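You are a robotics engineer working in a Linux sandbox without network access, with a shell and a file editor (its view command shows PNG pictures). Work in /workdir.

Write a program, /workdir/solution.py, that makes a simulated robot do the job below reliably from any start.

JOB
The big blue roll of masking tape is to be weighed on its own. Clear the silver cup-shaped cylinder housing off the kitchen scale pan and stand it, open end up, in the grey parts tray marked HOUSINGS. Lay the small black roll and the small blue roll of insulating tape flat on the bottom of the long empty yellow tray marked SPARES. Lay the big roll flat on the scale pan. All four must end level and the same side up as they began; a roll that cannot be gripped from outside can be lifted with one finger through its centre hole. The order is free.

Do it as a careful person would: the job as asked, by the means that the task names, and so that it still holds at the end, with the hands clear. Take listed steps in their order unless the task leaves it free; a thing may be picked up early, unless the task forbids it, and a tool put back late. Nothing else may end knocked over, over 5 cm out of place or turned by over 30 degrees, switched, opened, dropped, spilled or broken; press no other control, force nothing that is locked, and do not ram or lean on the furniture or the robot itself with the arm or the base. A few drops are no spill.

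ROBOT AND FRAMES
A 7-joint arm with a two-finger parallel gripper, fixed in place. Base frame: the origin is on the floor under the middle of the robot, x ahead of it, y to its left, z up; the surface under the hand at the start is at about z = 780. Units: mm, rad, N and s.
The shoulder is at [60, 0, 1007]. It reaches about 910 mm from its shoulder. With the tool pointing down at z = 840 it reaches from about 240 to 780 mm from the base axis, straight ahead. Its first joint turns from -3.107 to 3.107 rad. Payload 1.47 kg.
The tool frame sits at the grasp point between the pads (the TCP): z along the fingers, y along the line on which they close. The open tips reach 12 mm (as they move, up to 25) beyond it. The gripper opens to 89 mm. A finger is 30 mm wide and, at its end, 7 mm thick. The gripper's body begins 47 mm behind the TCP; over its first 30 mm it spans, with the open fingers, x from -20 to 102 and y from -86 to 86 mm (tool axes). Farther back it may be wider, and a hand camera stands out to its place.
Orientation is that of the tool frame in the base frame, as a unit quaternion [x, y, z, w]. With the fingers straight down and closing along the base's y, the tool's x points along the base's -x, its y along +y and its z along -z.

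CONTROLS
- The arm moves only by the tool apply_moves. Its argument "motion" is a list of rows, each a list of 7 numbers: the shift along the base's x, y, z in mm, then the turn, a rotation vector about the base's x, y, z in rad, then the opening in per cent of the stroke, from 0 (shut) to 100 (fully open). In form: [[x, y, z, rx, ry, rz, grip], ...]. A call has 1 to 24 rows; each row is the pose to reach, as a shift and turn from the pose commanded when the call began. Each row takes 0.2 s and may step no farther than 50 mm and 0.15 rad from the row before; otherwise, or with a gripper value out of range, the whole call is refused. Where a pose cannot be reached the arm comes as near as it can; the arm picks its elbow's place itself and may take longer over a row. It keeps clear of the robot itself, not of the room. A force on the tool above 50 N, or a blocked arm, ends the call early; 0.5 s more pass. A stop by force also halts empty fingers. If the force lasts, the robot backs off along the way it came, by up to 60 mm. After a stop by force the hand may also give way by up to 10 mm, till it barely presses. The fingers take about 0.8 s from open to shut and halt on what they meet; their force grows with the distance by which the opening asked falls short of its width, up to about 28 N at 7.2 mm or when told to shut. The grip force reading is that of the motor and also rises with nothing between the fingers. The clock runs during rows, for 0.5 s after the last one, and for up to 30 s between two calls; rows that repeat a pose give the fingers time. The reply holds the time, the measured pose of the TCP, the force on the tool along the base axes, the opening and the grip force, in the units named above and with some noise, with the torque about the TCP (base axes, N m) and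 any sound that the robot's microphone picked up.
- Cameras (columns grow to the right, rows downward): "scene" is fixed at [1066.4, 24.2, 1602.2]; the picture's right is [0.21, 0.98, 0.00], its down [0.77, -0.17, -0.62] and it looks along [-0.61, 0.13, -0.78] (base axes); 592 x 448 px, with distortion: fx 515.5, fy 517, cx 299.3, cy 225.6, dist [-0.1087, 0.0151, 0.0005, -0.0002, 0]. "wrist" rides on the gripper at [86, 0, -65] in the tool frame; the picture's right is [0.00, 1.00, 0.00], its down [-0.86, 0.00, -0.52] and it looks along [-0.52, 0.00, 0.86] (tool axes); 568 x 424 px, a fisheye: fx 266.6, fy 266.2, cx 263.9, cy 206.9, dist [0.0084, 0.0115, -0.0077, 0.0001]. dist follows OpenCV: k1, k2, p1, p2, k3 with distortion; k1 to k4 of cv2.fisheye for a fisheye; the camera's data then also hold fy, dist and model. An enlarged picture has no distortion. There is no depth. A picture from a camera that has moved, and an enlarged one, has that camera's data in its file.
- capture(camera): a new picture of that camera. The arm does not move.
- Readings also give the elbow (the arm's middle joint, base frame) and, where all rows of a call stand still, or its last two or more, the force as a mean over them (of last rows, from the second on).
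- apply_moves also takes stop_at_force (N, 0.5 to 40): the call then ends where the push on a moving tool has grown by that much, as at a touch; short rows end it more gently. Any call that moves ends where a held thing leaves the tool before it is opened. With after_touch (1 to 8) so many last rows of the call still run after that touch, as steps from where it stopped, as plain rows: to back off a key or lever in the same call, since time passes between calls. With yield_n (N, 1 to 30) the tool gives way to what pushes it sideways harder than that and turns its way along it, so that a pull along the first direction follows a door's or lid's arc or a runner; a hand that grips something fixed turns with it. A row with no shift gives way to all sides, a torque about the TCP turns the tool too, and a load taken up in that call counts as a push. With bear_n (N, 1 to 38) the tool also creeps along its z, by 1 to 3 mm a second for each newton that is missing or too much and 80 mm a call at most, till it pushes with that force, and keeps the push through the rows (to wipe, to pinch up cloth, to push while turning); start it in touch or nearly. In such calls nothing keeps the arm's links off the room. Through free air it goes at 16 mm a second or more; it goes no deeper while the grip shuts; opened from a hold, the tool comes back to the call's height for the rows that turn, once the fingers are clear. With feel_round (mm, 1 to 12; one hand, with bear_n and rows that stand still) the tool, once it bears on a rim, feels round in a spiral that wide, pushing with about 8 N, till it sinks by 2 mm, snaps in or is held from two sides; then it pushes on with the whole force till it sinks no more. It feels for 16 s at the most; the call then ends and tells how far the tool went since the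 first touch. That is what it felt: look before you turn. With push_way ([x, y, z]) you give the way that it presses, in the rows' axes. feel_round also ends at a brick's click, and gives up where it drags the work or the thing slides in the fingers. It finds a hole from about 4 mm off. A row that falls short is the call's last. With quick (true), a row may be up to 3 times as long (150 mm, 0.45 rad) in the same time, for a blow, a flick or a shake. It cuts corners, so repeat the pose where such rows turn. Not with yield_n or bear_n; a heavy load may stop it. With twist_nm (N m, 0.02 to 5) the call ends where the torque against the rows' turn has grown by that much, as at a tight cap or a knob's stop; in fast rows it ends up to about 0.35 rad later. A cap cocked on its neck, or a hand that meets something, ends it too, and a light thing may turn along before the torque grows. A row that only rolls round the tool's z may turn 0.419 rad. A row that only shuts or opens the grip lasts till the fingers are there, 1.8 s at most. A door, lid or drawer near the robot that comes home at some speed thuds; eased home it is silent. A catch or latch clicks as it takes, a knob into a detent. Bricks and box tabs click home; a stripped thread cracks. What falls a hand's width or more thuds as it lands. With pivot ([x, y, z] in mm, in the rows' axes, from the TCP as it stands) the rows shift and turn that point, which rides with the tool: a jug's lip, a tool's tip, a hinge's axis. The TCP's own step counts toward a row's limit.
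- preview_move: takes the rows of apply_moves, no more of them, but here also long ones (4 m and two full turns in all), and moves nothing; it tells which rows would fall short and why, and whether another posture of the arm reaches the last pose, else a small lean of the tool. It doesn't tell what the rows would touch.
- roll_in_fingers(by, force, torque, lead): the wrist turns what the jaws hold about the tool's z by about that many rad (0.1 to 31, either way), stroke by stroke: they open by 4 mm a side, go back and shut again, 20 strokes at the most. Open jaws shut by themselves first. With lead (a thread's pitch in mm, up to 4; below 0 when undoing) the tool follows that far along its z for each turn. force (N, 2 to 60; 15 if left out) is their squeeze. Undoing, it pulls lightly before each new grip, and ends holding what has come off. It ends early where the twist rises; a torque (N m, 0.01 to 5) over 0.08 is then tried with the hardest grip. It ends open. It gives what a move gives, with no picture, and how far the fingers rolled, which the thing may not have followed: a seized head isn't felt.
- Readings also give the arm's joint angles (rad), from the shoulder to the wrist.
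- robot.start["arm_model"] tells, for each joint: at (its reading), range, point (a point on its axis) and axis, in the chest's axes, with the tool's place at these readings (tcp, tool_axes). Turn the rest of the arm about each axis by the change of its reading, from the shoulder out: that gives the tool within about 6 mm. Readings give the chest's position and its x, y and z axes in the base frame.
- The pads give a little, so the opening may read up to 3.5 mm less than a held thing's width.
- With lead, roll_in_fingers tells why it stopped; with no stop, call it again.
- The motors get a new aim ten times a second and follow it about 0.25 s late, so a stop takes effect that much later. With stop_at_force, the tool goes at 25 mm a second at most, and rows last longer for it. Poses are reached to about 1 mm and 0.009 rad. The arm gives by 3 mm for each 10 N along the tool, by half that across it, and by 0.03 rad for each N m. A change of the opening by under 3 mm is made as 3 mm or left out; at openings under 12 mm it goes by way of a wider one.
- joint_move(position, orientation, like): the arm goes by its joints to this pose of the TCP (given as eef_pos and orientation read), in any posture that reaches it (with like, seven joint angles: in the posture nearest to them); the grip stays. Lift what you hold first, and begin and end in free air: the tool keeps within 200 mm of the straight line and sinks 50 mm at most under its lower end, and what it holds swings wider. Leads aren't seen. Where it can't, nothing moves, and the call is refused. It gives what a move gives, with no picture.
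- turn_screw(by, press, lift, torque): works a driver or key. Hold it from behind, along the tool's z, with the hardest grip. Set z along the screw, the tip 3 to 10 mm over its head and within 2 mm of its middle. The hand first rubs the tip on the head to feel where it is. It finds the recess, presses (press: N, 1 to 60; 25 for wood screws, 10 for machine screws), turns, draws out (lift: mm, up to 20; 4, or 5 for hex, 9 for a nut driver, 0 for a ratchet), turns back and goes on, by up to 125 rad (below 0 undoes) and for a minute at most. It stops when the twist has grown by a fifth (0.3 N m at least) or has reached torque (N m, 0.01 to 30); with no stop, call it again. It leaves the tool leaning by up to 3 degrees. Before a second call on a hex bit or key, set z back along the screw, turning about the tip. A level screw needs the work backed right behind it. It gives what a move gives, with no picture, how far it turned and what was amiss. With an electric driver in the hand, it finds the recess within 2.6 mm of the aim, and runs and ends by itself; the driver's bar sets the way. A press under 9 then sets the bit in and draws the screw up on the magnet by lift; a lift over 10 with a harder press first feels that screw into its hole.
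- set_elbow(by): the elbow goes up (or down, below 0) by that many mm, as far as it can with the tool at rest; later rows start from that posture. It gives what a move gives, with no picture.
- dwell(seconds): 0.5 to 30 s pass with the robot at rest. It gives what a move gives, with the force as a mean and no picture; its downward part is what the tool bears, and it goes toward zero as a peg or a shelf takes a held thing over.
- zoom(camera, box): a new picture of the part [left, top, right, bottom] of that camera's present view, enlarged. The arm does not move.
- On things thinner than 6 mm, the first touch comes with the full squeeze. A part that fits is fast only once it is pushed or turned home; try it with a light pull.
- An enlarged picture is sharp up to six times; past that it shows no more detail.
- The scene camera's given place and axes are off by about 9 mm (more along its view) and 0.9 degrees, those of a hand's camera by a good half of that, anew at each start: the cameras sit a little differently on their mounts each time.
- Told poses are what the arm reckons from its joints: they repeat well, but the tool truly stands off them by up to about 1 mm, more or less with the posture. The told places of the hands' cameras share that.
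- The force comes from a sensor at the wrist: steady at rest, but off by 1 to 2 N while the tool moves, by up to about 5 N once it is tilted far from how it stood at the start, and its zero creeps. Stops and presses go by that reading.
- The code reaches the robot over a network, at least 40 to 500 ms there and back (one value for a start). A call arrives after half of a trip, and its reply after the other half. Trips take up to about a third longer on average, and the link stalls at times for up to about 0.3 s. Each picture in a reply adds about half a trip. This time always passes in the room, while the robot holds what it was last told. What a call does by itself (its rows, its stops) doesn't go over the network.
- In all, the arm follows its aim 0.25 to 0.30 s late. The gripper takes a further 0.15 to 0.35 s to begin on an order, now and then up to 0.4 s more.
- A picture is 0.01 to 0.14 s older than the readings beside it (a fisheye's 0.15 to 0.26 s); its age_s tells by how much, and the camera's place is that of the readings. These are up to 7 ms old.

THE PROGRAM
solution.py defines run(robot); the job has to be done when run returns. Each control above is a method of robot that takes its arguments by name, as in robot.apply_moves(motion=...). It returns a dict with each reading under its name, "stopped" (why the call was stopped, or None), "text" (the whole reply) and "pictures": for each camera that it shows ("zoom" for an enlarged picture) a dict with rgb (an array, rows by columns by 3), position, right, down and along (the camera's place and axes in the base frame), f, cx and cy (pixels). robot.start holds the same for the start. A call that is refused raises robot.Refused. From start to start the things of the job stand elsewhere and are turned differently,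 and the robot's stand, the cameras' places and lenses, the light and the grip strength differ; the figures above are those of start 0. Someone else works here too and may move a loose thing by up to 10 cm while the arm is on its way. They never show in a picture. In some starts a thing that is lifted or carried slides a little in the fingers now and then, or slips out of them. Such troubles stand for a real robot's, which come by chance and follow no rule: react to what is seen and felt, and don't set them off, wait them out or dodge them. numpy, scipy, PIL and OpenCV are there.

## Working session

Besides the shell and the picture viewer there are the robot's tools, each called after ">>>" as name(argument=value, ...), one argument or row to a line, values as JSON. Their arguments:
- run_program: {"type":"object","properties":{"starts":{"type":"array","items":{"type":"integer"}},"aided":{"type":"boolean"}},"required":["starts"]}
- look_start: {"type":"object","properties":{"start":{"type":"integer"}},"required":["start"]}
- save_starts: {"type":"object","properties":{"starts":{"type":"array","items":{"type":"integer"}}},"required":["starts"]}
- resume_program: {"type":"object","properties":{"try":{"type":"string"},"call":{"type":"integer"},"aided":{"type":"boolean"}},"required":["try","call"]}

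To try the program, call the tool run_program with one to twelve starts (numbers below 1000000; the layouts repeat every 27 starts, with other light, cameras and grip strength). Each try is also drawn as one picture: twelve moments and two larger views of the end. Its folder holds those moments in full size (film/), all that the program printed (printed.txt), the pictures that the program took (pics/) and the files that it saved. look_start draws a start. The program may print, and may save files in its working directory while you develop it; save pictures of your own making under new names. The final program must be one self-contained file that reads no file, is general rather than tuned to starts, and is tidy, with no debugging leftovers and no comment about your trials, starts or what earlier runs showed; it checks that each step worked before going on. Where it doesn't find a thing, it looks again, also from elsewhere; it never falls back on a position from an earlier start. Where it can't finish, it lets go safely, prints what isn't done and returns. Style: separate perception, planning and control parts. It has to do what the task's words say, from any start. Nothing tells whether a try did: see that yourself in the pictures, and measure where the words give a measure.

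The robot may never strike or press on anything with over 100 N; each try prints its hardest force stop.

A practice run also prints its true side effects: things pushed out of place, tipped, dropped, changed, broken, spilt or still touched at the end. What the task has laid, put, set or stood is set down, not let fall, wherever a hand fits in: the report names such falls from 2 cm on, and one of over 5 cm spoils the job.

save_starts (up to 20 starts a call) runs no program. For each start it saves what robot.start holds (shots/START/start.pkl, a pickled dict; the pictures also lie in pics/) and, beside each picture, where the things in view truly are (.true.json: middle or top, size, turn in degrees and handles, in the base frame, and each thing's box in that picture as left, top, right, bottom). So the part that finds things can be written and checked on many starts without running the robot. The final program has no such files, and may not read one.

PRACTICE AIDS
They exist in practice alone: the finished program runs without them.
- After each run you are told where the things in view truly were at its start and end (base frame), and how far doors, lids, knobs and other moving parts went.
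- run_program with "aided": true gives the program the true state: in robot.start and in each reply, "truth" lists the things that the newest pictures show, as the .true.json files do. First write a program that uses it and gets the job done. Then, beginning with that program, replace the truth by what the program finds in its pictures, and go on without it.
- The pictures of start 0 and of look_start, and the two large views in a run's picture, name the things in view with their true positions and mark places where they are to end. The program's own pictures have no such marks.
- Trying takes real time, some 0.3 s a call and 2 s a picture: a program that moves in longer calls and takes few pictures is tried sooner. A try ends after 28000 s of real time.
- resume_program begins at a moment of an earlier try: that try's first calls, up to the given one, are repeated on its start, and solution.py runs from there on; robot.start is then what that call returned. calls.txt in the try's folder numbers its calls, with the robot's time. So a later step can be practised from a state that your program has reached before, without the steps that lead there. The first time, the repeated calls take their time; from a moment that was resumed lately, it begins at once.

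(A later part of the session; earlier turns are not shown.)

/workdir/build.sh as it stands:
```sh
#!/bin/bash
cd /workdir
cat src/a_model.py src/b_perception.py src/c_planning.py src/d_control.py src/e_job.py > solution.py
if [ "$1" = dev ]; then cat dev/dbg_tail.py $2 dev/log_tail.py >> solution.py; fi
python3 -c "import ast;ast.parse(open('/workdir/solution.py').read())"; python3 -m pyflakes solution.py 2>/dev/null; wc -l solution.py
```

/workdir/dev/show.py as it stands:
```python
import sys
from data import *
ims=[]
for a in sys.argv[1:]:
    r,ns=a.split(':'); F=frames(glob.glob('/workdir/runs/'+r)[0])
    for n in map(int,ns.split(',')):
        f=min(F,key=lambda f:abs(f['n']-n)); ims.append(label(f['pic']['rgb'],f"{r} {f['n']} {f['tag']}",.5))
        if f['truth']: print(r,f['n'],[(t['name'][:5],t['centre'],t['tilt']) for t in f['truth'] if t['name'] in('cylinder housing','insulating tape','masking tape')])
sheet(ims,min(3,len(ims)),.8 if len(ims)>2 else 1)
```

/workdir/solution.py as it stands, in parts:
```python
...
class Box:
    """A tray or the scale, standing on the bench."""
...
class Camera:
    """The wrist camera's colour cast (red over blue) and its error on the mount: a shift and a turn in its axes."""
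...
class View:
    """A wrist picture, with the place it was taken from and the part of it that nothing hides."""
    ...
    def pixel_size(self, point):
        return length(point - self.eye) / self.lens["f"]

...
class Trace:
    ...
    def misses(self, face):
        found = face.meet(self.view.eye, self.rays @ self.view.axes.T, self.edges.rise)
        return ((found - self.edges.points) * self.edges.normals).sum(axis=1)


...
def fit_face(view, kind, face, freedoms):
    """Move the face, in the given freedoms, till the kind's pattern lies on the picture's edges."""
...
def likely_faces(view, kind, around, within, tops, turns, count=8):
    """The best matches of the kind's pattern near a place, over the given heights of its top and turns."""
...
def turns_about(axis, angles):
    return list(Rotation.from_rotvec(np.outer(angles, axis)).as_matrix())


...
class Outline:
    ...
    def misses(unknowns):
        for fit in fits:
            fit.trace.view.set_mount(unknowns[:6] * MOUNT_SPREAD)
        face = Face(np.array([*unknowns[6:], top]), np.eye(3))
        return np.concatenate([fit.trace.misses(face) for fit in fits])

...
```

```bash
cd /workdir && cat src/c_planning.py src/d_control.py
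```

```text
# ==================================================================================== planning

TWISTS = np.radians(np.arange(-155, 31, 5))
LEANS = np.arange(-8, 4) / 10
HOVER, CLOSE_LOOK, WIDE_LOOK = 875.0, 930.0, 1020.0  # heights of the TCP
SIGHT = {HOVER: 130.0, CLOSE_LOOK: 150.0, WIDE_LOOK: 210.0}  # how far around a look from there is trusted
LOOK_TWISTS = (-np.pi / 2, -2.6)
SWEEP = np.array([(530, 450), (540, 230), (690, 100), (510, -110), (400, 80), (500, -330), (680, -130), (680, 340), (380, 360)], float)
ARM_STRETCH, WRIST, CAMERA_REACH = 642.0, 247.0, 118.0  # the last two from the TCP
CLUTTER_TOP = 803.0
AMPLE = 10.0  # more clearance than this is of no use
TIP_GAP = 2.5  # between the finger tips and a gripped thing's underside
RELEASE = 9.0  # how much wider the fingers open to let go
WALL_OPENING, WALL_DRAG = 36.0, 12.0


@dataclass
class Choice:
    merit: float
    pose: Pose
    opening: float
    room: float


def best_of(choices):
    best = max(choices, key=lambda choice: choice.merit)
    if not np.isfinite(best.merit):
        raise Setback("it is out of reach")
    return best


@dataclass
class Look:
    """A pose for taking a wrist picture, and the place around which that picture is searched."""
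    pose: Pose
    around: np.ndarray

    @property
    def within(self):
        return SIGHT[self.pose.position[2]]


class LookPlanner:
    """Chooses where the wrist camera goes."""

    def __init__(self, world):
        self.world = world

    def pose(self, xy, height, twist):
        """A pose as near to the place as the arm's reach and the back of the bench allow."""
        xy = np.array([min(xy[0], self.world.back - CAMERA_REACH - 7), xy[1]])
        farthest = 76 + np.sqrt((ARM_STRETCH - 6) ** 2 - (height + WRIST - SHOULDER[2]) ** 2)
        xy = SHOULDER[:2] + np.clip(length(xy - SHOULDER[:2]), 290, farthest) * direction(azimuth(xy))
        return Pose(np.array([*xy, height]), azimuth(xy) - twist)

    def from_above(self, xy, height, twist):
        """A look down on the place, past the fingers."""
        return Look(self.pose(xy - 45 * direction(azimuth(xy) - twist), height, twist), xy)

    def near(self, xy):
        return (self.from_above(xy, height, twist) for twist in LOOK_TWISTS for height in (CLOSE_LOOK, WIDE_LOOK))

    def sweep(self, twists=LOOK_TWISTS):
        return (self.from_above(xy, WIDE_LOOK, twist) for twist in twists for xy in SWEEP)

    def poses_around(self, xy):
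        """Low poses from which the camera sees the place aslant, from all sides."""
        sides = azimuth(xy) - np.linspace(-2.75, 2.75, 8)
        stands = xy + 55 * direction(sides)
        return [self.pose(stand, HOVER + 10, twist) for stand, twist in zip(stands, np.clip(azimuth(stands) - sides, -2.6, 2.6))]

    def calibration_poses(self, xy):
        return [self.pose(xy - 45 * direction(azimuth(xy)), z, twist) for z, twist in ((900, -2.6), (900, 0.5), (965, -1.1))]


def within_reach(places, heading, lean, back):
    """Whether the arm can work over the places with its camera short of the back of the bench."""
    wrist = places + WRIST * np.sin(lean) * direction(heading)
    distance = length(wrist - SHOULDER[:2])
    stretch = np.hypot(distance - 76, HOVER - 15 + WRIST * np.cos(lean) - SHOULDER[2])
    return ((stretch < ARM_STRETCH) & (distance > 240) & (azimuth(places) - heading > TWISTS[0] - 0.05)
            & (CAMERA_REACH * np.cos(heading) < np.maximum(back - 25 - places[:, 0], 10))
            & (wrist[:, 0] <= np.maximum(back - 60, places[:, 0])))


def hand_outline(opening, width):
    """The lowest points of the fingers, on their way between an opening and a width, and of the camera; tool axes."""
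    pad, tip = opening / 2, tip_reach(width)
    half = np.array([(x, pad + y, tip) for x in np.linspace(-PAD_HALF, PAD_HALF, 7) for y in (0, 3.7, 7.5)]
                    + [(x, pad + y, tip - 8) for x in np.linspace(-8, 8, 4) for y in (11, 14.5)]
                    + [(x, 15, -43) for x in (70, 95, CAMERA_REACH)])
    return np.concatenate([half, half * [1, -1, 1]])


def room_at(points, obstacles):
    """The least sideways clearance of each set of points from the obstacles that they don't pass over."""
    room = np.full(len(points), np.inf)
    for obstacle in obstacles:
        low = points[0, :, 2] < obstacle.top + 1.5
        if low.any():
            room = np.minimum(room, obstacle.gap(points[:, low, :2]).min(axis=1))
    return room


def grip_pose(thing, heading, lean):
    """The deepest grip across the thing's middle in which the fingers stay above its underside."""
    pose = Pose(thing.middle, heading, lean)
    corners = pose.rotation.apply([(x, 0, tip_reach(thing.kind.grip_width)) for x in (-PAD_HALF, PAD_HALF)])
    up = UP if thing.tilt > STEEP else thing.axis
    return pose.shifted(UP * ((-corners @ up).max() - thing.kind.height / 2 + TIP_GAP) / up[2])


def wall_top(roll, xy):
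    """The height of the roll's top face at a place."""
    return roll.middle[2] + (roll.kind.height / 2 - (xy - roll.xy) @ roll.axis[:2]) / roll.axis[2]


def lies_in_hole(thing, roll):
    return length(thing.xy - roll.xy) < roll.kind.hole - thing.kind.radius / 2 and thing.middle[2] < roll.top


class Planner:
    """Chooses what to move next, how to grip it, where to put it and the way there."""

    def __init__(self, world):
        self.world = world
        self.blocked_poses = []
        self.spare_place = None  # free bench on which the big roll can wait

    def first_to_move(self, kind, start):
        """The thing itself, or another one that lies on it, around it or in the room that it needs."""
        thing = self.world.get(kind)
        others = [other for other in self.world.rounds(but=kind) if other.kind in GOALS]
        for other in others if thing else []:
            lies_on_it = other.gap(thing.xy) < kind.radius - 5 and other.middle[2] > thing.middle[2] + 4
            if lies_on_it or lies_in_hole(thing, other):
                return other.kind
        for other in others:
            if GOALS[other.kind] is GOALS[kind] and self.world.is_done(other.kind) and self.preview_place(kind, start).room < 3:
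                return other.kind
        return kind

    def goal_of(self, kind):
        """The kind of box that the thing goes to; None for the big roll as long as the pan is not clear."""
        scale = self.world.get(SCALE)
        if kind is BIG and scale and any(scale.outside(other.xy) < 0 for other in self.world.rounds(but=BIG)):
            return None
        return GOALS[kind]

    def outside_grip(self, kind, least_lean, start):
        thing, obstacles = self.world[kind], self.world.obstacles(kind)
        toppled, choices = thing.tilt > STEEP, []
        leans, shifts = (LEANS[2:], (0, 3, -3, 6, -6)) if toppled else (LEANS[LEANS >= least_lean], (0,))
        for heading, lean, play in product(azimuth(thing.xy) - TWISTS, leans, (10, 6, 3.5)):
            pose = grip_pose(thing, heading, lean)
            positions = pose.position + np.outer(shifts, [*direction(heading), 0])
            choice = self._rate(positions, pose, kind, kind.grip_width + 2 * play, obstacles, play, start)
            hold = Hold.of(thing, pose)
            to_camera, askew, _ = hold.axis
            tilt_left = abs(hold.levelling - np.clip(hold.levelling, LEANS[0], LEANS[-1]))
            choice.merit += 5 * to_camera - 15 * abs(lean) - 40 * abs(askew) - 30 * tilt_left ** 2
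            choices.append(choice)
        return best_of(choices)

    def wall_grip(self, kind, start):
        """A grip with one finger through the hole, on the side with most room and, given the choice, the near one."""
        roll = self.world[kind]
        inside = [other for other in self.world.rounds(but=kind) if lies_in_hole(other, roll)]
        obstacles = [other for other in self.world.obstacles(kind) if not any(other is thing for thing in inside)]
        choices = []
        for heading, side in product(azimuth(roll.xy) - TWISTS, (np.pi / 2, -np.pi / 2)):
            outward = direction(heading + side)
            xy = roll.xy + (kind.radius - kind.grip_width / 2) * outward
            pose = Pose(np.array([*xy, wall_top(roll, xy) - kind.height + 2 * TIP_GAP + tip_reach(kind.grip_width)]), heading)
            choice = self._rate(pose.position[None], pose, kind, WALL_OPENING + 2 * WALL_DRAG, obstacles, AMPLE, start)
            gap = min((thing.gap(roll.xy + kind.hole * outward) for thing in inside), default=0.0)
            choice.merit += 0.5 * gap - 0.03 * length(xy - SHOULDER[:2]) - 20 * abs(direction(heading) @ roll.axis[:2])
            choices.append(choice)
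        return replace(best_of(choices), opening=WALL_OPENING)

    def preview_place(self, kind, start):
        """The best way to put the thing in its tray, over the leans with which it could be picked up."""
        level = Round(kind, np.zeros(3))
        return best_of([choice for lean in LEANS[LEANS >= 0] for choice in
                        self._places(Hold.of(level, grip_pose(level, 0.0, lean)), GOALS[kind], lean, 15 * lean, start)])

    def place(self, hold, goal, start):
        """The best pose for setting the held thing down, as nearly level as the arm's reach allows."""
        leans = np.arange(np.clip(hold.levelling, LEANS[0], LEANS[-1]), LEANS[-1] + 0.05, 0.1)
        return best_of([choice for lean in leans for choice in self._places(hold, goal, lean, 50 * abs(lean - hold.levelling), start)])

    def route(self, hold, start, end):
        """Poses from over start to over end: low, yet clear of all even if the thing slides down the fingers."""
        count = 1 + int(max(length(end.position[:2] - start.position[:2]) / 20, end.turn_from(start) / 0.12))
        return [self.raised(hold, start.toward(end, part)) for part in np.linspace(0, 1, count + 1)]

    def raised(self, hold, pose):
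        kind, thing = hold.kind, hold.thing(pose)
        top = max([CLUTTER_TOP] + [other.top for other in self.world.obstacles(kind) if other.gap(thing.xy) < kind.radius + 22])
        tips = pose.position[2] - tip_reach(kind.grip_width)
        return pose.shifted(UP * max(top + kind.height + 1 - tips, top + 10 - thing.foot))

    def _spots(self, kind, goal):
        """Where the thing's middle may go. A roll keeps to an end of its tray, to leave room for the other."""
        grid = np.array(list(product(np.arange(-60, 61, 4.0), np.arange(-20, 21, 4.0))))
        if goal is None:
            return np.c_[self.spare_place + grid / 2, np.full(len(grid), BENCH + kind.height / 2)]
        inside = np.all(np.abs(grid) < np.subtract(goal.half, TRAY_WALL + kind.radius + 3), axis=1)
        own = {SCALE: PAN_MIDDLE[None], HOUSINGS: grid[inside], SPARES: grid[inside & (np.abs(grid[:, 0]) > 42)]}[goal]
        return np.c_[self.world[goal].to_base(own), np.full(len(own), self.world[goal].floor + kind.height / 2)]

    def _places(self, hold, goal, lean, cost, start):
        kind, spots = hold.kind, self._spots(hold.kind, goal)
        obstacles = [other for other in self.world.obstacles(kind) if other.gap(spots[:, :2]).min() < 140]
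        own_room = room_at(spots[:, None] - UP * (kind.height / 2 - TIP_GAP), obstacles) - kind.radius
        for heading in azimuth(spots.mean(axis=0)) - TWISTS:
            pose = Pose(np.zeros(3), heading, lean)
            choice = self._rate(spots - hold.thing(pose).middle, pose, kind, kind.grip_width + RELEASE, obstacles, own_room, start)
            choice.merit -= cost
            yield choice

    def _rate(self, positions, pose, kind, opening, obstacles, own_room, start):
        """The best of the positions for a tool turned like the pose: roomy, near the start and not found blocked before."""
        hand = positions[:, None] + pose.rotation.apply(hand_outline(opening, kind.grip_width))
        room = np.minimum(room_at(hand, obstacles), np.minimum(own_room, AMPLE))
        merit = room - 0.5 * abs(pose.heading - start.heading) - 0.015 * length(positions[:, :2] - start.position[:2])
        for blocked in self.blocked_poses:
            apart = np.hypot(length(positions[:, :2] - blocked.position[:2]) / 15, np.sin(pose.heading - blocked.heading) / 0.4)
            merit -= 4 * np.exp(-apart ** 2)
        merit[~within_reach(positions[:, :2], pose.heading, pose.lean, self.world.back)] = -np.inf
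        best = np.argmax(merit)
        return Choice(merit[best], replace(pose, position=positions[best]), opening, room[best])


# ===================================================================================== control

class Arm:
    """Moves the tool along straight legs and keeps track of the pose that was last commanded."""

    ROWS = 20
    TURN_STEP = 0.13
    EASY_POSTURE = (0.0, 0.0, 1.9, 0.0, 1.25, -1.57)  # from the second joint on

    def __init__(self, robot):
        self.robot = robot
        self.reading = robot.start
        self.grip = STROKE
        self._take_over_measured_pose()

    @property
    def opening(self):
        return self.reading["opening"]

    @property
    def measured_pose(self):
        position, last_joint = np.array(self.reading["eef_pos"], float), self.reading["joint angles"][6]
        camera_side = Rotation.from_quat(self.reading["orientation"]).apply([1.0, 0.0, 0.0])
        twist = last_joint + wrap(azimuth(position) - np.arctan2(camera_side[1], camera_side[0]) - last_joint)
        return Pose(position, azimuth(position) - twist, -np.arcsin(camera_side[2]))

    @property
    def tip_height(self):
        return self.reading["eef_pos"][2] - tip_reach(self.opening)

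    def _take_over_measured_pose(self):
        self.pose, self.rotation = self.measured_pose, Rotation.from_quat(self.reading["orientation"])

    def _send(self, poses, **options):
        """One call of rows. True if the tool got to the last of them without a stop."""
        grip = float(np.clip(100 * self.grip / STROKE, 0, 100))
        rows = [np.r_[pose.position - self.pose.position, (pose.rotation * self.rotation.inv()).as_rotvec(), grip].tolist()
                for pose in poses]
        try:
            self.reading = self.robot.apply_moves(motion=rows, **options)
        except self.robot.Refused:
            return False
        self.pose, self.rotation = poses[-1], poses[-1].rotation
        miss = length(self.measured_pose.position - self.pose.position)
        if self.reading["stopped"] or miss > 2.5 or "out of reach" in self.reading["text"]:
            self._take_over_measured_pose()
        return not self.reading["stopped"] and miss < 6.0

    def move(self, *legs, step=40.0, **options):
        """Go through the given poses, by step mm a row at most. False if the arm was stopped or fell short."""
        poses = []
        for start, end in zip((self.pose, *legs), legs):
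            count = 1 + int(max(length(end.position - start.position) / step, end.turn_from(start) / self.TURN_STEP))
            poses += [start.toward(end, part) for part in np.arange(1, count + 1) / count]
        return all(self._send(poses[first:first + self.ROWS], **options) for first in range(0, len(poses), self.ROWS))

    def feel_down_to(self, z, force=4.0, step=3.0):
        """Sink slowly to the height and stop at a touch. True if nothing was touched."""
        return self.move(self.pose.at_height(z), step=step, stop_at_force=force)

    def rise_to(self, z):
        for _ in range(3):
            if self.pose.position[2] > z - 3 or self.move(self.pose.at_height(z), step=15.0):
                return
        raise Setback("the hand cannot rise")

    def travel(self, pose, opening=None):
        """Rise clear of the things on the bench, then go to the pose and bring the fingers to the opening."""
        self.rise_to(HOVER)
        if opening is not None:
            self.grip = opening
        if not (self.move(pose) or self.move(pose, step=15.0, stop_at_force=10.0)):
            raise Setback("the hand was stopped on its way")
        if opening is not None and abs(self.opening - opening) > 3:
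            self.set_opening(opening)

    def straighten(self):
        """Turn the first joint back toward the empty hand, if it has crept far off toward the end of its range."""
        bearing = azimuth(self.pose.position)
        if abs(self.reading["joint angles"][0] - bearing) < 1.2:
            return
        self.travel(Pose(np.array([*SHOULDER[:2] + 470 * direction(bearing), WIDE_LOOK]), bearing + np.pi / 2))
        with suppress(self.robot.Refused):
            self.reading = self.robot.joint_move(position=self.pose.position.tolist(), orientation=self.rotation.as_quat().tolist(),
                                                 like=[float(bearing), *self.EASY_POSTURE])
            self._take_over_measured_pose()

    def set_opening(self, opening):
        self.grip = opening
        if not self._send([self.pose]):
            self._send([self.pose])

    def shut_on(self, width):
        """Shut the fingers. True if they halt on something that wide."""
        self.set_opening(0.0)
        return self.grips(width)

    def grips(self, width):
        return self.grip == 0 and abs(self.opening - width) < 5.5

    def loosen(self, by=RELEASE):
        """Open a little from a grip. Empty fingers stay shut, as they might stand in a hole and jam there."""
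        if self.grip == 0 and self.opening > 3:
            self.set_opening(self.opening + by)

    def picture(self):
        """A wrist picture with the readings that go with it, taken once the arm has come to rest."""
        self.reading = self.robot.dwell(seconds=0.5)
        return self.robot.capture(camera="wrist")["pictures"]["wrist"], self.reading
```

```bash
cd /workdir && cat src/e_job.py; ls dev runs shots; cat dev/data.py; cat dev/ev4.py
```

```text
# ========================================================================================= job

class Lookout:
    """Takes the camera to where it is needed and keeps the world up to date with what it shows."""

    def __init__(self, arm, world, start):
        self.arm, self.world, self.plan = arm, world, LookPlanner(world)
        self.camera = Camera(cast=View(start["pictures"]["wrist"], start, Camera()).room_warmth)
        self.lost = {}

    def look(self):
        return View(*self.arm.picture(), self.camera)

    def look_from(self, pose):
        self.arm.straighten()
        self.arm.travel(pose, STROKE)
        return self.look()

    def note(self, kind, fit):
        if fit is None or fit.face.origin[0] > self.world.back:
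            return False
        self.world[kind] = thing_at(kind, fit.face)
        return True

    def spot(self, view, kind, around, within):
        fit = find(view, kind, around, within, self.world.floor_at)
        if fit is None and isinstance(self.world.get(kind), Box):
            fit = find_box_again(view.without(self.world.rounds()), self.world[kind], within)
        return self.note(kind, fit)

    def note_neighbours(self, view, xy, but=None):
        for kind in (*GOALS, DARK_HOUSING):
            last_seen = self.world.get(kind, self.world.get(HOUSINGS))
            if kind is not but and last_seen and length(last_seen.xy - xy) < SIGHT[CLOSE_LOOK]:
                self.spot(view, kind, xy, SIGHT[HOVER])

    def calibrate(self):
        """Measure the camera's error on its mount by viewing the big roll from three sides."""
        for look in self.plan.sweep():
            fits = [find_level_round(self.look_from(look.pose), BIG, look.around, look.within)]
            for _ in range(3 if fits[0] else 0):
                place = [fit for fit in fits if fit][-1].face.origin[:2]
                fits += [find_level_round(self.look_from(pose), BIG, place, SIGHT[HOVER]) for pose in self.plan.calibration_poses(place)]
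                if all(fits[-3:]):
                    mount, spread = fit_mount(fits[-3:], BENCH + BIG.height)
                    if spread < 1.0:
                        self.camera.mount = mount
                        return self.spot(fits[-1].trace.view, BIG, place, SIGHT[HOVER])
        raise NotFound(f"the {BIG.name} was not found")

    def survey(self):
        """Look along the bench till each thing of the job has been seen."""
        for look in self.plan.sweep():
            unseen = [kind for kind in (SCALE, HOUSINGS, SPARES, *GOALS) if kind not in self.world]
            if not unseen:
                return
            view = self.look_from(look.pose)
            for kind in unseen:
                if self.spot(view, kind, look.around, look.within) and kind is SCALE:
                    self.world.back = self.world[SCALE].xy[0] + FREE_BEHIND_SCALE

    def locate(self, kind):
        """Look at a thing and its neighbours from close by, searching for it if need be."""
        last_seen = self.world.get(kind, self.lost.get(kind))
        view = last_seen and (self._search(kind, self.plan.near(last_seen.xy)) or self._search_toppled(last_seen))
        view = view or self._search(kind, self.plan.sweep(LOOK_TWISTS[:1]))
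        if not view:
            self.world.pop(kind, None)
            self.lost[kind] = last_seen
            raise NotFound(f"the {kind.name} was not found")
        self.note_neighbours(view, self.world[kind].xy, but=kind)
        return view

    def _search(self, kind, looks):
        """Take the looks till one shows the thing and a look from close above bears that out; gives that view."""
        for look in looks:
            view = self.look_from(look.pose)
            if not self.spot(view, kind, look.around, look.within):
                continue
            close = self.plan.from_above(self.world[kind].xy, CLOSE_LOOK, look.pose.twist)
            if length(close.pose.position - look.pose.position) < 30:
                return view
            view = self.look_from(close.pose)
            if self.spot(view, kind, close.around, close.within):
                return view
        return None

    def _search_toppled(self, last_seen):
        if isinstance(last_seen, Box):
            return None
        kind = last_seen.kind
        views = [self.look_from(pose).without(self.world.rounds(but=kind)) for pose in self.plan.poses_around(last_seen.xy)]
        thing = find_toppled_round(views, kind, last_seen.xy, SIGHT[WIDE_LOOK])
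        if thing is None:
            return None
        self.world[kind] = thing
        return self.look_from(self.plan.from_above(thing.xy, CLOSE_LOOK, LOOK_TWISTS[0]).pose)


class Handler:
    """Picks a thing up, carries it and sets it down, checking each step by sight or touch."""

    LEAST_DEPTH = 9.0

    def __init__(self, arm, world, lookout, planner):
        self.arm, self.world, self.lookout, self.planner = arm, world, lookout, planner
        self.hold = None
        self.picked_at = self.last_held_at = None

    def transfer(self, kind):
        self.lookout.locate(GOALS[kind])
        if kind.grip_width < 2 * kind.radius:
            self._grip_wall(kind)
        else:
            self._grip_outside(kind)
        self.picked_at = self.last_held_at = self.arm.pose
        self._lift()
        self._deliver(self.planner.goal_of(kind))
        if not self.lookout.spot(self.lookout.look(), kind, self.world[kind].xy, SIGHT[HOVER]):
            self.lookout.locate(kind)

    def back_off(self):
        """Put what is still held back where it came from, and take the hand clear."""
        if self.hold and self.arm.grips(self.hold.kind.grip_width):
            self.arm.move(*self.planner.route(self.hold, self.arm.pose, self.picked_at), step=30.0)
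            self._lower(BENCH)
        self._let_go()

    def _hover(self, kind, plan):
        """Bring the open fingers over the thing, follow it till it lies still, and give the grip to take."""
        lies_still = False
        for _ in range(7):
            grip = plan()
            self.arm.travel(grip.pose.at_height(max(HOVER, grip.pose.position[2] + 45)), grip.opening)
            if lies_still:
                return grip.pose
            expected, view = self.world[kind].xy, self.lookout.look()
            if self.lookout.spot(view, kind, expected, SIGHT[HOVER]):
                self.lookout.note_neighbours(view, expected, but=kind)
            else:
                self.lookout.locate(kind)
            lies_still = length(self.world[kind].xy - expected) < 4
        raise Setback("it does not lie still")

    def _blocked(self, pose):
        self.planner.blocked_poses.append(pose)
        return Setback("the fingers met something on their way down")

    def _grip_outside(self, kind):
        lean = self.planner.preview_place(kind, self.arm.pose).pose.lean
        pose = self._hover(kind, lambda: self.planner.outside_grip(kind, lean, self.arm.pose))
        if not self.arm.feel_down_to(pose.position[2], step=4.0):
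            if self.arm.pose.position[2] > pose.position[2] + 3 + 3 * self.world[kind].tilt:
                raise self._blocked(pose)
            self.arm.move(self.arm.pose.shifted(UP * TIP_GAP))
        expected, view = self.world[kind], self.lookout.look()
        if view.faces(expected):
            seen = self.lookout.note(kind, find_between_fingers(view, expected, pose))
            if not seen or abs((self.world[kind].xy - expected.xy) @ direction(pose.heading)) > 7:
                raise Setback("it is no longer between the fingers")
        if not self.arm.shut_on(kind.grip_width):
            raise Setback("the fingers did not shut on it")
        self.hold = Hold.of(self.world[kind], self.arm.measured_pose)
        self.hold.middle[1] = 0.0

    def _grip_wall(self, kind):
        """If the inner finger lands on a roll in the hole, draw the wall away from that roll by its top edge first."""
        pose = self._hover(kind, lambda: self.planner.wall_grip(kind, self.arm.pose))
        roll = self.world[kind]
        top = wall_top(roll, pose.position[:2])
        self.arm.feel_down_to(pose.position[2])
        if 3 < top - self.arm.tip_height < self.LEAST_DEPTH + 1:
            outward = pose.position[:2] - roll.xy
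            drag = np.array([*outward, 0]) * WALL_DRAG / length(outward)
            self.arm.move(pose.at_height(self.arm.pose.position[2] + 2))
            if not self.arm.shut_on(kind.grip_width):
                raise Setback("the fingers did not shut on its edge")
            self.arm.move(self.arm.pose.shifted(drag), step=3.0)
            self.arm.loosen(by=5.0)
            roll.middle = roll.middle + drag
            self.arm.feel_down_to(pose.position[2], step=2.0)
        if top - self.arm.tip_height < self.LEAST_DEPTH + 1:
            raise self._blocked(pose)
        self.arm.move(self.arm.pose.shifted(UP))
        if not self.arm.shut_on(kind.grip_width):
            raise Setback("the fingers did not shut on its wall")
        self.hold = Hold.of(roll, self.arm.measured_pose)

    def _feel_hold(self):
        if not self.arm.grips(self.hold.kind.grip_width):
            # A loss is felt late, so the thing lies some way back along the route.
            way = length(self.arm.pose.position - self.last_held_at.position)
            self.world[self.hold.kind] = self.hold.thing(self.arm.pose.toward(self.last_held_at, 80 / max(way, 160)))
            self.hold = None
            raise Setback("it slipped out of the fingers")
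        if self.hold.depth < 0:
            raise Setback("it is below the finger tips")
        self.last_held_at = self.arm.pose

    def _see_hold(self):
        """Measure how the thing now sits in the fingers; gives the view, with the thing blanked out."""
        view, pose = self.lookout.look(), self.arm.measured_pose
        fit = view.faces(self.hold.thing(pose)) and find_between_fingers(view, self.hold.thing(pose), pose)
        if fit:
            self.hold = Hold.of(thing_at(self.hold.kind, fit.face), pose)
        self._feel_hold()
        return view.without([self.hold.thing(pose)])

    def _carry(self, *legs, step=30.0):
        if not self.arm.move(*legs, step=step):
            self._see_hold()
            raise Setback("the hand was stopped on its way")

    def _lift(self):
        depth = self.hold.depth
        self._carry(self.planner.raised(self.hold, self.arm.pose), step=10.0)
        self._see_hold()
        if self.hold.kind is not BIG and self.hold.depth < min(self.LEAST_DEPTH, depth - 4):
            raise Setback("it slid down the fingers")

    def _deliver(self, goal):
        for _ in range(5):
            self._carry_over(goal)
            if self._goal_has_moved(goal, self._see_hold()):
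                continue
            pose = self._carry_over(goal)
            floor = self.world[goal].floor if goal else BENCH
            self._lower(floor)
            self._feel_hold()
            thing = self.hold.thing(self.arm.measured_pose)
            if thing.foot < floor + 8:
                if thing.tilt > 0.1:
                    self.arm.feel_down_to(pose.position[2], force=12.0, step=2.0)
                self._let_go()
                return
            self.planner.blocked_poses.append(pose)
        raise Setback("it could not be set down")

    def _carry_over(self, goal):
        pose = self.planner.place(self.hold, goal, self.arm.pose).pose
        self._carry(*self.planner.route(self.hold, self.arm.pose, pose))
        return pose

    def _goal_has_moved(self, goal, view):
        if goal is None:
            return False
        before = self.world[goal]
        if not self.lookout.note(goal, find_box_again(view, before, SIGHT[HOVER])):
            raise Setback(f"the {goal.name} is no longer there")
        self.lookout.note_neighbours(view, self.world[goal].xy, but=self.hold.kind)
        return length(self.world[goal].xy - before.xy) > 6

    def _lower(self, floor):
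        self.arm.feel_down_to(floor + tip_reach(self.arm.opening) - 3, force=3.0, step=2.3)

    def _let_go(self):
        if self.hold:
            self.world[self.hold.kind] = self.hold.thing(self.arm.measured_pose)
        self.hold = None
        self.arm.loosen()
        self.arm.rise_to(HOVER)


class Job:
    """Moves whatever is not yet in its place, till a look at all the places shows the job done."""

    TRIES = 7  # for each thing

    def __init__(self, robot):
        self.arm, self.world = Arm(robot), World()
        self.planner = Planner(self.world)
        self.lookout = Lookout(self.arm, self.world, robot.start)
        self.handler = Handler(self.arm, self.world, self.lookout, self.planner)
        self.tries_left = dict.fromkeys(GOALS, self.TRIES)

    def run(self):
        self.lookout.calibrate()
        self.lookout.survey()
        self.planner.spare_place = self.world[BIG].xy.copy()
        while self._open_kinds():
            while self._open_kinds():
                self._work_on(self._open_kinds()[0])
            self._inspect()

    def finish(self):
        with suppress(Setback):
            self.handler.back_off()
            self.arm.travel(self.lookout.plan.pose(self.arm.pose.position[:2], WIDE_LOOK, LOOK_TWISTS[0]), STROKE)
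        undone = [kind for kind in GOALS if not self.world.is_done(kind)]
        for kind in undone:
            print(f"Not done: the {kind.name} does not lie level in its place ({GOALS[kind].name}).")
        if not undone:
            print("Done: all four things lie level in their places.")

    def _open_kinds(self):
        return [kind for kind in GOALS if self.tries_left[kind] > 0 and not self.world.is_done(kind)]

    def _work_on(self, wanted):
        self.tries_left[wanted] -= 1
        kind = wanted
        try:
            if wanted not in self.world:
                self.lookout.locate(wanted)
            kind = self.planner.first_to_move(wanted, self.arm.pose)
            self.handler.transfer(kind)
        except NotFound as setback:
            print(f"The search failed: {setback}.")
            self.tries_left[wanted] //= 3
        except Setback as setback:
            print(f"The {kind.name}: {setback}.")
            self.handler.back_off()
            self._look_for(kind)

    def _look_for(self, kind):
        try:
            return self.lookout.locate(kind)
        except Setback as setback:
            print(f"The search failed: {setback}.")
            return None

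    def _inspect(self):
        for goal in (SPARES, HOUSINGS, SCALE):
            view = self._look_for(goal)
            for kind in GOALS:
                if view and GOALS[kind] is goal and not self.lookout.spot(view, kind, self.world[goal].xy, SIGHT[HOVER]):
                    self._look_for(kind)


def run(robot):
    job = Job(robot)
    try:
        job.run()
    except (Setback, robot.Refused) as reason:
        print(f"Cannot go on: {reason}.")
    finally:
        job.finish()
dev:
aided_job.py
cam.py
data.py
dbg_tail.py
dims.py
drop_h.py
drop_tail.py
ed.py
ev1.pkl
ev1.py
ev1s.py
ev1t.py
ev2.py
ev3.py
ev4.py
lib.py
log_tail.py
lv.py
m_scene0.png
m_scene1.png
m_scene2.png
m_wrist0.png
m_wrist1.png
m_wrist2.png
marg.py
mounts.pkl
prof.py
rect.py
show.py
slips.py
t1.py
t2.py
tab.py
truecal.py
v.png

runs:
003_start0
004_start0
005_start2
006_start23
006_start3
007_start23
007_start3
008_start10
008_start12
008_start14
008_start16
008_start19
008_start28
008_start32
008_start4
008_start47
008_start51
008_start67
008_start8
009_start0
010_start1
010_start12
010_start14
010_start19
010_start23
010_start3
010_start4
010_start5
010_start6
010_start67
010_start7
010_start8
011_start11
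011_start13
011_start15
011_start17
011_start4
011_start9
012_start11
012_start12
012_start13
012_start15
012_start17
012_start4
012_start5
012_start9
013_start11
013_start13
013_start17
013_start5
013_start9
014_start108
014_start109
014_start110
014_start111
014_start112
014_start113
014_start114
014_start115
014_start116
014_start117
014_start118
014_start119
015_start112

shots:
0
1
10
1000
1001
1002
1003
1004
1005
1006
1007
1008
1009
1010
1011
1012
1013
1014
1015
1016
1017
1018
1019
11
12
13
14
15
16
17
18
19
2
20
21
22
23
24
25
26
3
4
5
6
7
8
9
import pickle,cv2,glob,numpy as np
def frames(d):
    L=pickle.load(open(d+'/log.pkl','rb')); files=sorted(glob.glob(d+'/pics/*_wrist.png'))
    out=[]; rd=None; i=0
    for e in L:
        if 'eef_pos' in e: rd=e
        if 'wrist' in e['pictures']:
            p=dict(e['pictures']['wrist']); 
            if i>=len(files): break
            p['rgb']=cv2.imread(files[i])[...,::-1].copy(); i+=1
            out.append(dict(pic=p,reading=rd,truth=e.get('truth'),tag=e['tag'] or 'start',n=e['n'],file=files[i-1]))
    return out
def sheet(ims,cols,scale,path='/workdir/dev/v.png'):
    ims=[cv2.resize(i,None,fx=scale,fy=scale,interpolation=cv2.INTER_AREA if scale<1 else cv2.INTER_CUBIC) for i in ims]
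    while len(ims)%cols: ims.append(np.zeros_like(ims[0]))
    cv2.imwrite(path,np.vstack([np.hstack(ims[i:i+cols]) for i in range(0,len(ims),cols)])[...,::-1])
def label(im,t,s=.6):
    im=np.ascontiguousarray(im).copy(); cv2.putText(im,t,(4,int(28*s)),0,s,(255,255,0),1 if s<.6 else 2); return im
def world(F):
    """adds f['w']: name -> (centre, yaw, tilt) from the truth"""
    w={}
    for f in F:
        first=not w; w=dict(w); tr=f['truth']
        tapes=[t for t in tr if t['name']=='insulating tape']
        for t in tr:
            n=t['name']; y=np.radians(t.get('yaw',0))
            if n=='spares tray': w['spares']=(np.array(t['top']),y,0)
            elif n=='housings tray': w['housings']=(np.array(t['top']),y,0)
            elif n=='kitchen scale pan': y+=np.pi/2; w['scale']=(np.array(t['top'])-18*np.array([np.cos(y),np.sin(y),0]),y,0)
            elif n=='masking tape': w['big']=(np.array(t['centre'])+[0,0,.4],y,t['tilt'])
        for k,t in zip(('black','blue'),tapes): w[k]=(np.array(t['centre'])+[0,0,.3],0,t['tilt'])
        hs=[t for t in tr if t['name']=='cylinder housing']; w['housing']=(np.array(hs[0]['centre'])+[0,0,.4],0,hs[0]['tilt'])
        c,y,_=w['housings']; w['dark']=(c+[47*np.cos(y)+23*np.sin(y),47*np.sin(y)-23*np.cos(y),13.4],0,0)
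        if len(hs)>1: w['dark']=(np.array(hs[1]['centre'])+[0,0,.4],0,0)
        f['w']=w
    return F
AIDED=sorted(glob.glob('/workdir/runs/00[78]_start*'))
import sys,time,re; sys.path.insert(0,'/workdir')
from data import *
import solution as S
def hid(v,w):
    for k,K in (('big',S.BIG),('black',S.BLACK),('blue',S.BLUE),('dark',S.DARK_HOUSING)): v.hide_round(S.Round(K,w[k][0]))
    return v
def busy(views,thing):
    face=S.face_of(thing); P=face.place(np.concatenate([S.ring(thing.kind.hole*p,16) for p in (.3,.6,.85)])); P=P[P[:,2]>face.origin[2]-2]
    w=np.array([max(0,(v.eye-face.origin)@thing.axis/S.length(v.eye-face.origin)) for v in views])
    V=[v.sample(v.channels,P)[:,0]/v.room_lightness for v in views]
    i=w.argmax(); return 'cos %.2f std %.2f mean %.2f'%(w[i],np.std(np.log(V[i]+.05)),V[i].mean())
def rings(r):
    d='/workdir/runs/'+r; F=world(frames(d))
    m=eval(re.search(r'calibrate : (.*)',open(d+'/notes.txt').read()).group(1))
    cam=S.Camera(S.View(F[0]['pic'],F[0]['reading'],S.Camera()).room_warmth,np.r_[m[0],np.radians(m[1])])
    cur=[]
    for f in F:
        if abs(f['reading']['eef_pos'][2]-885)<3: cur.append(f)
        else:
            if len(cur)>=8:
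                t=[t for t in cur[0]['truth'] if t['name']=='cylinder housing'][:1]
                yield cur[0]['n'],[hid(S.View(f['pic'],f['reading'],cam),f['w']) for f in cur],np.mean([f['reading']['eef_pos'][:2] for f in cur],axis=0),[(x['centre'],x['tilt']) for x in t]
            cur=[]
if __name__=='__main__':
  for r in sys.argv[1:]:
    for n,views,c,t in rings(r):
        t0=time.time(); R=S.toppled_candidates(views,S.HOUSING,c,130.)
        print(r,n,c.round(),t,'%.1fs'%(time.time()-t0))
        for g,f in sorted(R,key=lambda r:r[1].fun)[:3]: print('    %.3f %.3f'%(g,-f.fun),f.x[:3].round(1),np.degrees(f.x[3:]).round(),[busy(views,S.Round(S.HOUSING,f.x[:3],s*S.axis_of(*f.x[3:]))) for s in(1,-1)])
```

```bash
cd /workdir && ls shots/1000 shots/1000/pics && cat dev/marg.py dev/log_tail.py dev/dbg_tail.py && python3 - <<'E'
import json
print(json.dumps(json.load(open('/workdir/shots/1000/pics/000_wrist.true.json')))[:2500])
E
head -50 runs/014_start112/notes.txt
```

```text
shots/1000:
pics
start.pkl

shots/1000/pics:
000_scene.json
000_scene.png
000_scene.true.json
000_wrist.json
000_wrist.png
000_wrist.true.json
import sys,glob,re,collections,numpy as np
Q=collections.defaultdict(list)
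for r in sys.argv[1:]:
  for d in sorted(glob.glob(f'/workdir/runs/{r}_*')):
    cur=None
    for l in open(d+'/notes.txt'):
        w=d[-3:]+l[:l.index(']')+1]
        if m:=re.match(r"\[\d+\] note (.*?): \('q([\d.]+)",l): Q['q '+m[1]].append((float(m[2]),w))
        if m:=re.match(r"\[\d+\] _grip_\w+ (.*?):",l): cur=m[1]
        if m:=re.search(r"depth ([-\d.]+) tilt ([\d.]+)",l): Q['depth '+cur].append((float(m[1]),w)); Q['tilt '+cur].append((float(m[2]),w))
        if m:=re.search(r"foot-floor ([-\d.]+)",l): Q['foot '+cur].append((float(m[1]),w))
for k in sorted(Q):
    v=sorted(Q[k]); print('%-24s'%k,len(v),v[:2],v[len(v)//2][0],v[-1:])


class _Log:
    def __init__(s, robot):
        s._r=robot; s.start=robot.start; s.Refused=robot.Refused; s.n=0; s.log=[s._strip('start',{},robot.start)]
    def _strip(s,name,kw,rep):
        d={k:v for k,v in rep.items() if k!='pictures'}
        d['pictures']={c:{k:v for k,v in p.items() if k!='rgb'} for c,p in rep.get('pictures',{}).items()}
        d['call']=name; d['n']=s.n; d['kw']={k:(v if k!='motion' else v[-1]) for k,v in kw.items()}; d['tag']=globals().get('TAG',[None])[0]
        return d
    def __getattr__(s,name):
        f=getattr(s._r,name)
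        def g(**kw):
            s.n+=1
            rep=f(**kw); s.log.append(s._strip(name,kw,rep))
            st=rep.get('stopped')
            if st and 'as much as was asked' not in st: print('  [%d] STOP'%s.n,st[:150])
            for k in rep:
                if 'out of reach' in k or 'sound' in k or 'heard' in k: print('  [%d]'%s.n,k,rep[k])
            return rep
        return g
_run=run
def run(robot):
    import pickle
    r=_Log(robot)
    try: _run(r)
    finally: pickle.dump(r.log,open('log.pkl','wb'))

TAG=[None]
_NOTES=[]
def _wrap(cls,name,after=None):
    f=getattr(cls,name)
    def g(s,*a,**k):
        old=TAG[0]; TAG[0]=name+' '+' '.join(getattr(x,'name','') for x in a if hasattr(x,'name'))
        try:
            r=f(s,*a,**k)
            if after: _NOTES.append('[%d] %s: %s'%(s.arm.robot.n,TAG[0],after(s,r,*a)))
            return r
        finally:
            TAG[0]=old
    setattr(cls,name,g)
_r=lambda x:np.round(x,1).tolist()
_wrap(Lookout,'calibrate',lambda s,r:(_r(s.camera.mount[:3]),_r(np.degrees(s.camera.mount[3:]))))
_wrap(Lookout,'survey',lambda s,r:{k.name:_r(t.xy) for k,t in s.world.items()})
_wrap(Lookout,'locate')
_wrap(Lookout,'note',lambda s,r,k,f:f and ('q%.2f sh%.2f'%(f.quality,f.shown),_r(f.face.origin),_r(np.degrees(getattr(s.world[k],'tilt',0) or getattr(s.world[k],'yaw',0)))))
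_wrap(Handler,'_hover',lambda s,r,*a:(_r(r.position),'twist %.2f lean %.2f op %.0f'%(r.twist,r.lean,s.arm.opening)))
for _n in('_grip_outside','_grip_wall','_see_hold'): _wrap(Handler,_n,lambda s,r,*a:(_r(s.hold.middle),'depth %.1f tilt %.1f op %.1f'%(s.hold.depth,np.degrees(s.hold.thing(s.arm.pose).tilt),s.arm.opening)))
_wrap(Handler,'_carry_over',lambda s,r,*a:(_r(r.position),'twist %.2f lean %.2f'%(r.twist,r.lean)))
_wrap(Handler,'_lower',lambda s,r,fl:'foot-floor %.1f force %s'%(s.hold.thing(s.arm.measured_pose).foot-fl,s.arm.reading['force']))
_wrap(Handler,'back_off',lambda s,r:''); _wrap(Job,'_inspect',lambda s,r:'')
_run0=run
def run(robot):
    try: _run0(robot)
    finally: open('notes.txt','w').write('\n'.join(_NOTES)+'\n')
_wrap(Lookout,'_search_toppled',lambda s,r,l:r and (_r(s.world[l.kind].middle),np.round(s.world[l.kind].axis,2).tolist()))
{"time_s": 0.0, "things": [{"name": "cylinder housing", "centre": [441.0, 192.0, 810.0], "size": [40.0, 40.0, 25.0], "yaw": 35.0, "tilt": 0, "foot_top_z": [798.0, 823.0], "box": [177, 153, 211, 188]}, {"name": "housings tray", "top": [665.0, 115.0, 783.0], "size": [138.0, 92.0], "yaw": -90.0}, {"name": "insulating tape", "centre": [468.0, 265.0, 807.0], "size": [62.0, 62.0, 19.0], "yaw": -90.0, "tilt": 0, "foot_top_z": [798.0, 817.0], "box": [227, 162, 274, 211]}, {"name": "spares tray", "top": [432.0, -203.0, 783.0], "size": [192.0, 96.0], "yaw": 173.0}, {"name": "insulating tape", "centre": [470.0, 450.0, 789.0], "size": [62.0, 62.0, 19.0], "yaw": -90.0, "tilt": 0, "foot_top_z": [780.0, 799.0], "box": [355, 163, 397, 205]}, {"name": "masking tape", "centre": [470.0, 450.0, 792.0], "size": [112.0, 112.0, 25.0], "yaw": -90.0, "tilt": 0, "foot_top_z": [780.0, 805.0], "box": [338, 143, 414, 221]}, {"name": "kitchen scale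 pan", "top": [488.0, 230.0, 798.0], "size": [146.0, 140.0], "yaw": -90.0}, {"name": "kitchen scale tare button", "centre": [384.0, 175.0, 799.0], "handles": [[384.0, 175.0, 801.0]], "moves": "slides", "axis": [0.0, 0.0, -1.0], "now": -0.0, "shut_open": [0.0, 2.0], "box": [172, 120, 187, 135]}, {"name": "kitchen scale", "centre": [470.0, 230.0, 789.0], "size": [170.0, 220.0, 18.0], "yaw": -90.0, "tilt": 0, "foot_top_z": [780.0, 798.0], "box": [156, 106, 291, 248]}, {"name": "capacitor", "centre": [642.0, 402.0, 796.0], "size": [18.0, 18.0, 29.0], "yaw": -87.0, "tilt": 0, "foot_top_z": [782.0, 811.0], "box": [326, 265, 338, 281]}, {"name": "two-pole terminal block", "centre": [680.0, 347.0, 787.0], "size": [10.0, 14.0, 18.0], "yaw": -65.0, "tilt": 90, "foot_top_z": [780.0, 794.0], "box": [295, 279, 304, 290]}, {"name": "circuit board", "centre": [655.0, 440.0, 783.0], "size": [120.0, 80.0, 6.0], "yaw": -87.0, "tilt": 0, "foot_top_z": [780.0, 786.0], "box": [316, 252, 382, 289]}, {"name": "plug-in relay", "centre": [702.0, 244.0, 789.0], "size": [19.0, 15.0, 20.0], "yaw": -70.0, "tilt": 90, "foot_top_z": [780.0, 799.0], "box": [238, 287, 250, 299]}, {"name": "relay", "centre": [642.0, 477.0, 791.0], "size": [19.0, 15.0, 20.0], "yaw": -87.0, "tilt": 0, "foot_top_z": [782.0, 801.0]}, {"name": "three-pole terminal block", "centre": [674.0, 438.0, 791.0], "size": [15.0, 14.0, 18.0], "yaw": -87.0, "tilt": 0, "foot_top_z": [782.0, 801.0], "box": [342, 276, 352, 286]}, {"name": "parts tray", "centre": [665.0, 115.0, 791.0], "size": [146.0, 100.0, 22.0
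[13] note big blue roll: ('q0.74 sh1.00', [519.5, 399.9, 805.0], 0.0)
[13] calibrate : ([3.8, 2.1, 2.1], [-0.1, 0.7, 0.3])
[16] note scale: None
[16] note HOUSINGS tray: None
[16] note SPARES tray: None
[16] note silver housing: None
[16] note small black roll: None
[16] note small blue roll: ('q0.74 sh1.00', [519.4, 399.5, 799.0], 0.0)
[19] note scale: None
[19] note HOUSINGS tray: None
[19] note SPARES tray: None
[19] note silver housing: ('q0.66 sh1.00', [461.2, 132.0, 822.2], 0.9)
[19] note small black roll: ('q0.85 sh1.00', [517.3, 214.9, 816.9], 2.3)
[22] note scale: None
[22] note HOUSINGS tray: ('q0.54 sh1.00', [713.6, 65.0, 802.0], 89.8)
[22] note SPARES tray: None
[25] note scale: None
[25] note SPARES tray: ('q0.75 sh1.00', [462.8, -97.4, 804.0], 64.5)
[28] note scale: None
[31] note scale: None
[34] note scale: None
[37] note scale: None
[40] note scale: None
[43] note scale: None
[46] note scale: ('q0.46 sh0.76', [519.6, 179.9, 798.0], -0.1)
[46] survey : {'big blue roll': [519.5, 399.9], 'small blue roll': [519.4, 399.5], 'silver housing': [461.2, 131.8], 'small black roll': [517.2, 214.5], 'HOUSINGS tray': [713.6, 65.0], 'SPARES tray': [462.8, -97.4], 'scale': [519.6, 179.9]}
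[49] note HOUSINGS tray: ('q0.62 sh1.00', [714.7, 64.7, 802.0], 89.9)
[49] note black housing: ('q0.49 sh1.00', [691.5, 17.0, 808.0], 0.0)
[52] note silver housing: ('q0.64 sh1.00', [462.6, 131.8, 823.0], 0.0)
[52] note small black roll: ('q0.91 sh0.79', [518.4, 214.1, 817.0], 0.0)
[53] _hover silver housing: ([462.6, 131.8, 824.3], 'twist -0.35 lean 0.00 op 60')
[56] note silver housing: ('q0.53 sh1.00', [464.8, 132.7, 825.0], 2.3)
[57] _grip_outside silver housing: ([2.2, 0.0, 11.7], 'depth 24.5 tilt 2.3 op 39.7')
[60] _see_hold : ([3.7, 0.9, 10.3], 'depth 25.8 tilt 2.6 op 39.7')
[61] _carry_over HOUSINGS tray: ([712.6, 89.7, 805.9], 'twist -2.23 lean 0.04')
[63] _see_hold : ([2.1, 0.9, 13.6], 'depth 22.6 tilt 1.1 op 39.7')
[63] note HOUSINGS tray: ('q0.60 sh0.64', [715.2, 65.4, 802.0], 89.8)
[63] note black housing: None
[64] _carry_over HOUSINGS tray: ([716.0, 87.6, 809.2], 'twist -2.24 lean 0.02')
[65] _lower : foot-floor 3.6 force [0.1, -0.1, 0.7]
[69] note silver housing: ('q0.74 sh1.00', [718.0, 86.2, 808.0], 0.0)
[72] note SPARES tray: ('q0.69 sh0.80', [464.0, -97.4, 804.0], 64.5)
[75] note small black roll: ('q0.86 sh1.00', [518.1, 214.7, 817.0], 0.0)
[76] _hover small black roll: ([518.1, 214.7, 820.8], 'twist -0.79 lean 0.00 op 82')
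[79] note small black roll: ('q0.78 sh1.00', [518.7, 214.3, 817.4], 0.6)
[80] _grip_outside small black roll: ([-0.1, 0.0, 12.8], 'depth 17.0 tilt 0.5 op 60.8')
[83] _see_hold : ([0.1, 0.7, 12.5], 'depth 17.3 tilt 0.6 op 60.8')
[84] _carry_over SPARES tray: ([482.3, -58.1, 805.0], 'twist -2.17 lean 0.00')
[86] _see_hold : ([0.0, 1.0, 13.1], 'depth 16.7 tilt 0.4 op 60.8')
[86] note SPARES tray: ('q0.66 sh0.65', [463.9, -97.6, 804.0], 64.7)
```

```bash
cd /workdir && bash build.sh && cat > dev/ev5.py <<'E'
import sys,time,re,json,pickle,os; sys.path.insert(0,'/workdir')
from data import *
import solution as S
def start(s):
    st=pickle.load(open(f'/workdir/shots/{s}/start.pkl','rb'))
    tr=json.load(open(f'/workdir/shots/{s}/pics/000_wrist.true.json'))['things']
    cam=S.Camera(); v=S.View(st['pictures']['wrist'],st,cam); cam.cast=v.room_warmth
    return S.View(st['pictures']['wrist'],st,cam),tr
STARTS=sorted(int(x) for x in os.listdir('/workdir/shots'))
if __name__=='__main__':
  for s in STARTS:
    v,tr=start(s)
    sc=[t for t in tr if t['name']=='kitchen scale'][0]
    box=S.Box(S.SCALE,np.array(sc['centre'][:2]),np.radians(sc['yaw']+90))
    turns=S.turns_about(S.UP,box.yaw+np.radians([-1.5,0,1.5]))
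    faces=S.likely_faces(v,S.SCALE,box.xy,14,[798.],turns,count=3)
    f=max((S.fit_face(v,S.SCALE,x,S.SLIDE_AND_TURN) for x in faces),key=lambda f:f.quality)
    L=v.rgb.mean(-1); noise=1.48*np.median(np.abs(L-cv2.blur(L,(3,3)))[v.clear>0])
    t=f.trace; ag=np.exp(-0.5*(t.misses(f.face)/(0.3+0.5*v.pixel_size(f.face.origin)))**2)
    parts=[(t.edges.sign==0),(t.edges.channel==2),(t.edges.rise>0)]
    print(s,'light %.0f warm %.2f noise %.2f q %.2f sh %.2f'%(v.room_lightness,v.room_warmth,noise,f.quality,f.shown),[ '%d ag%.2f st%.2f'%(p.sum(),ag[p].mean(),t.strength[p].mean()) for p in parts if p.any()])
E
cd dev && python3 ev5.py; python3 show.py 014_start112:16,19,22,46
```

```text
1420 solution.py
0 light 103 warm 0.81 noise 0.82 q 0.67 sh 1.00 ['79 ag0.79 st0.89', '64 ag0.92 st0.55', '32 ag0.94 st0.99']
1 light 123 warm 0.86 noise 1.53 q 0.64 sh 1.00 ['75 ag0.78 st0.78', '64 ag0.89 st0.66', '32 ag0.93 st0.96']Traceback (most recent call last):
  File "/workdir/dev/ev5.py", line 13, in <module>
    sc=[t for t in tr if t['name']=='kitchen scale'][0]
       ~~~~~~~~~~~~~~~~~~~~~~~~~~~~~~~~~~~~~~~~~~~~~^^^
IndexError: list index out of range
```

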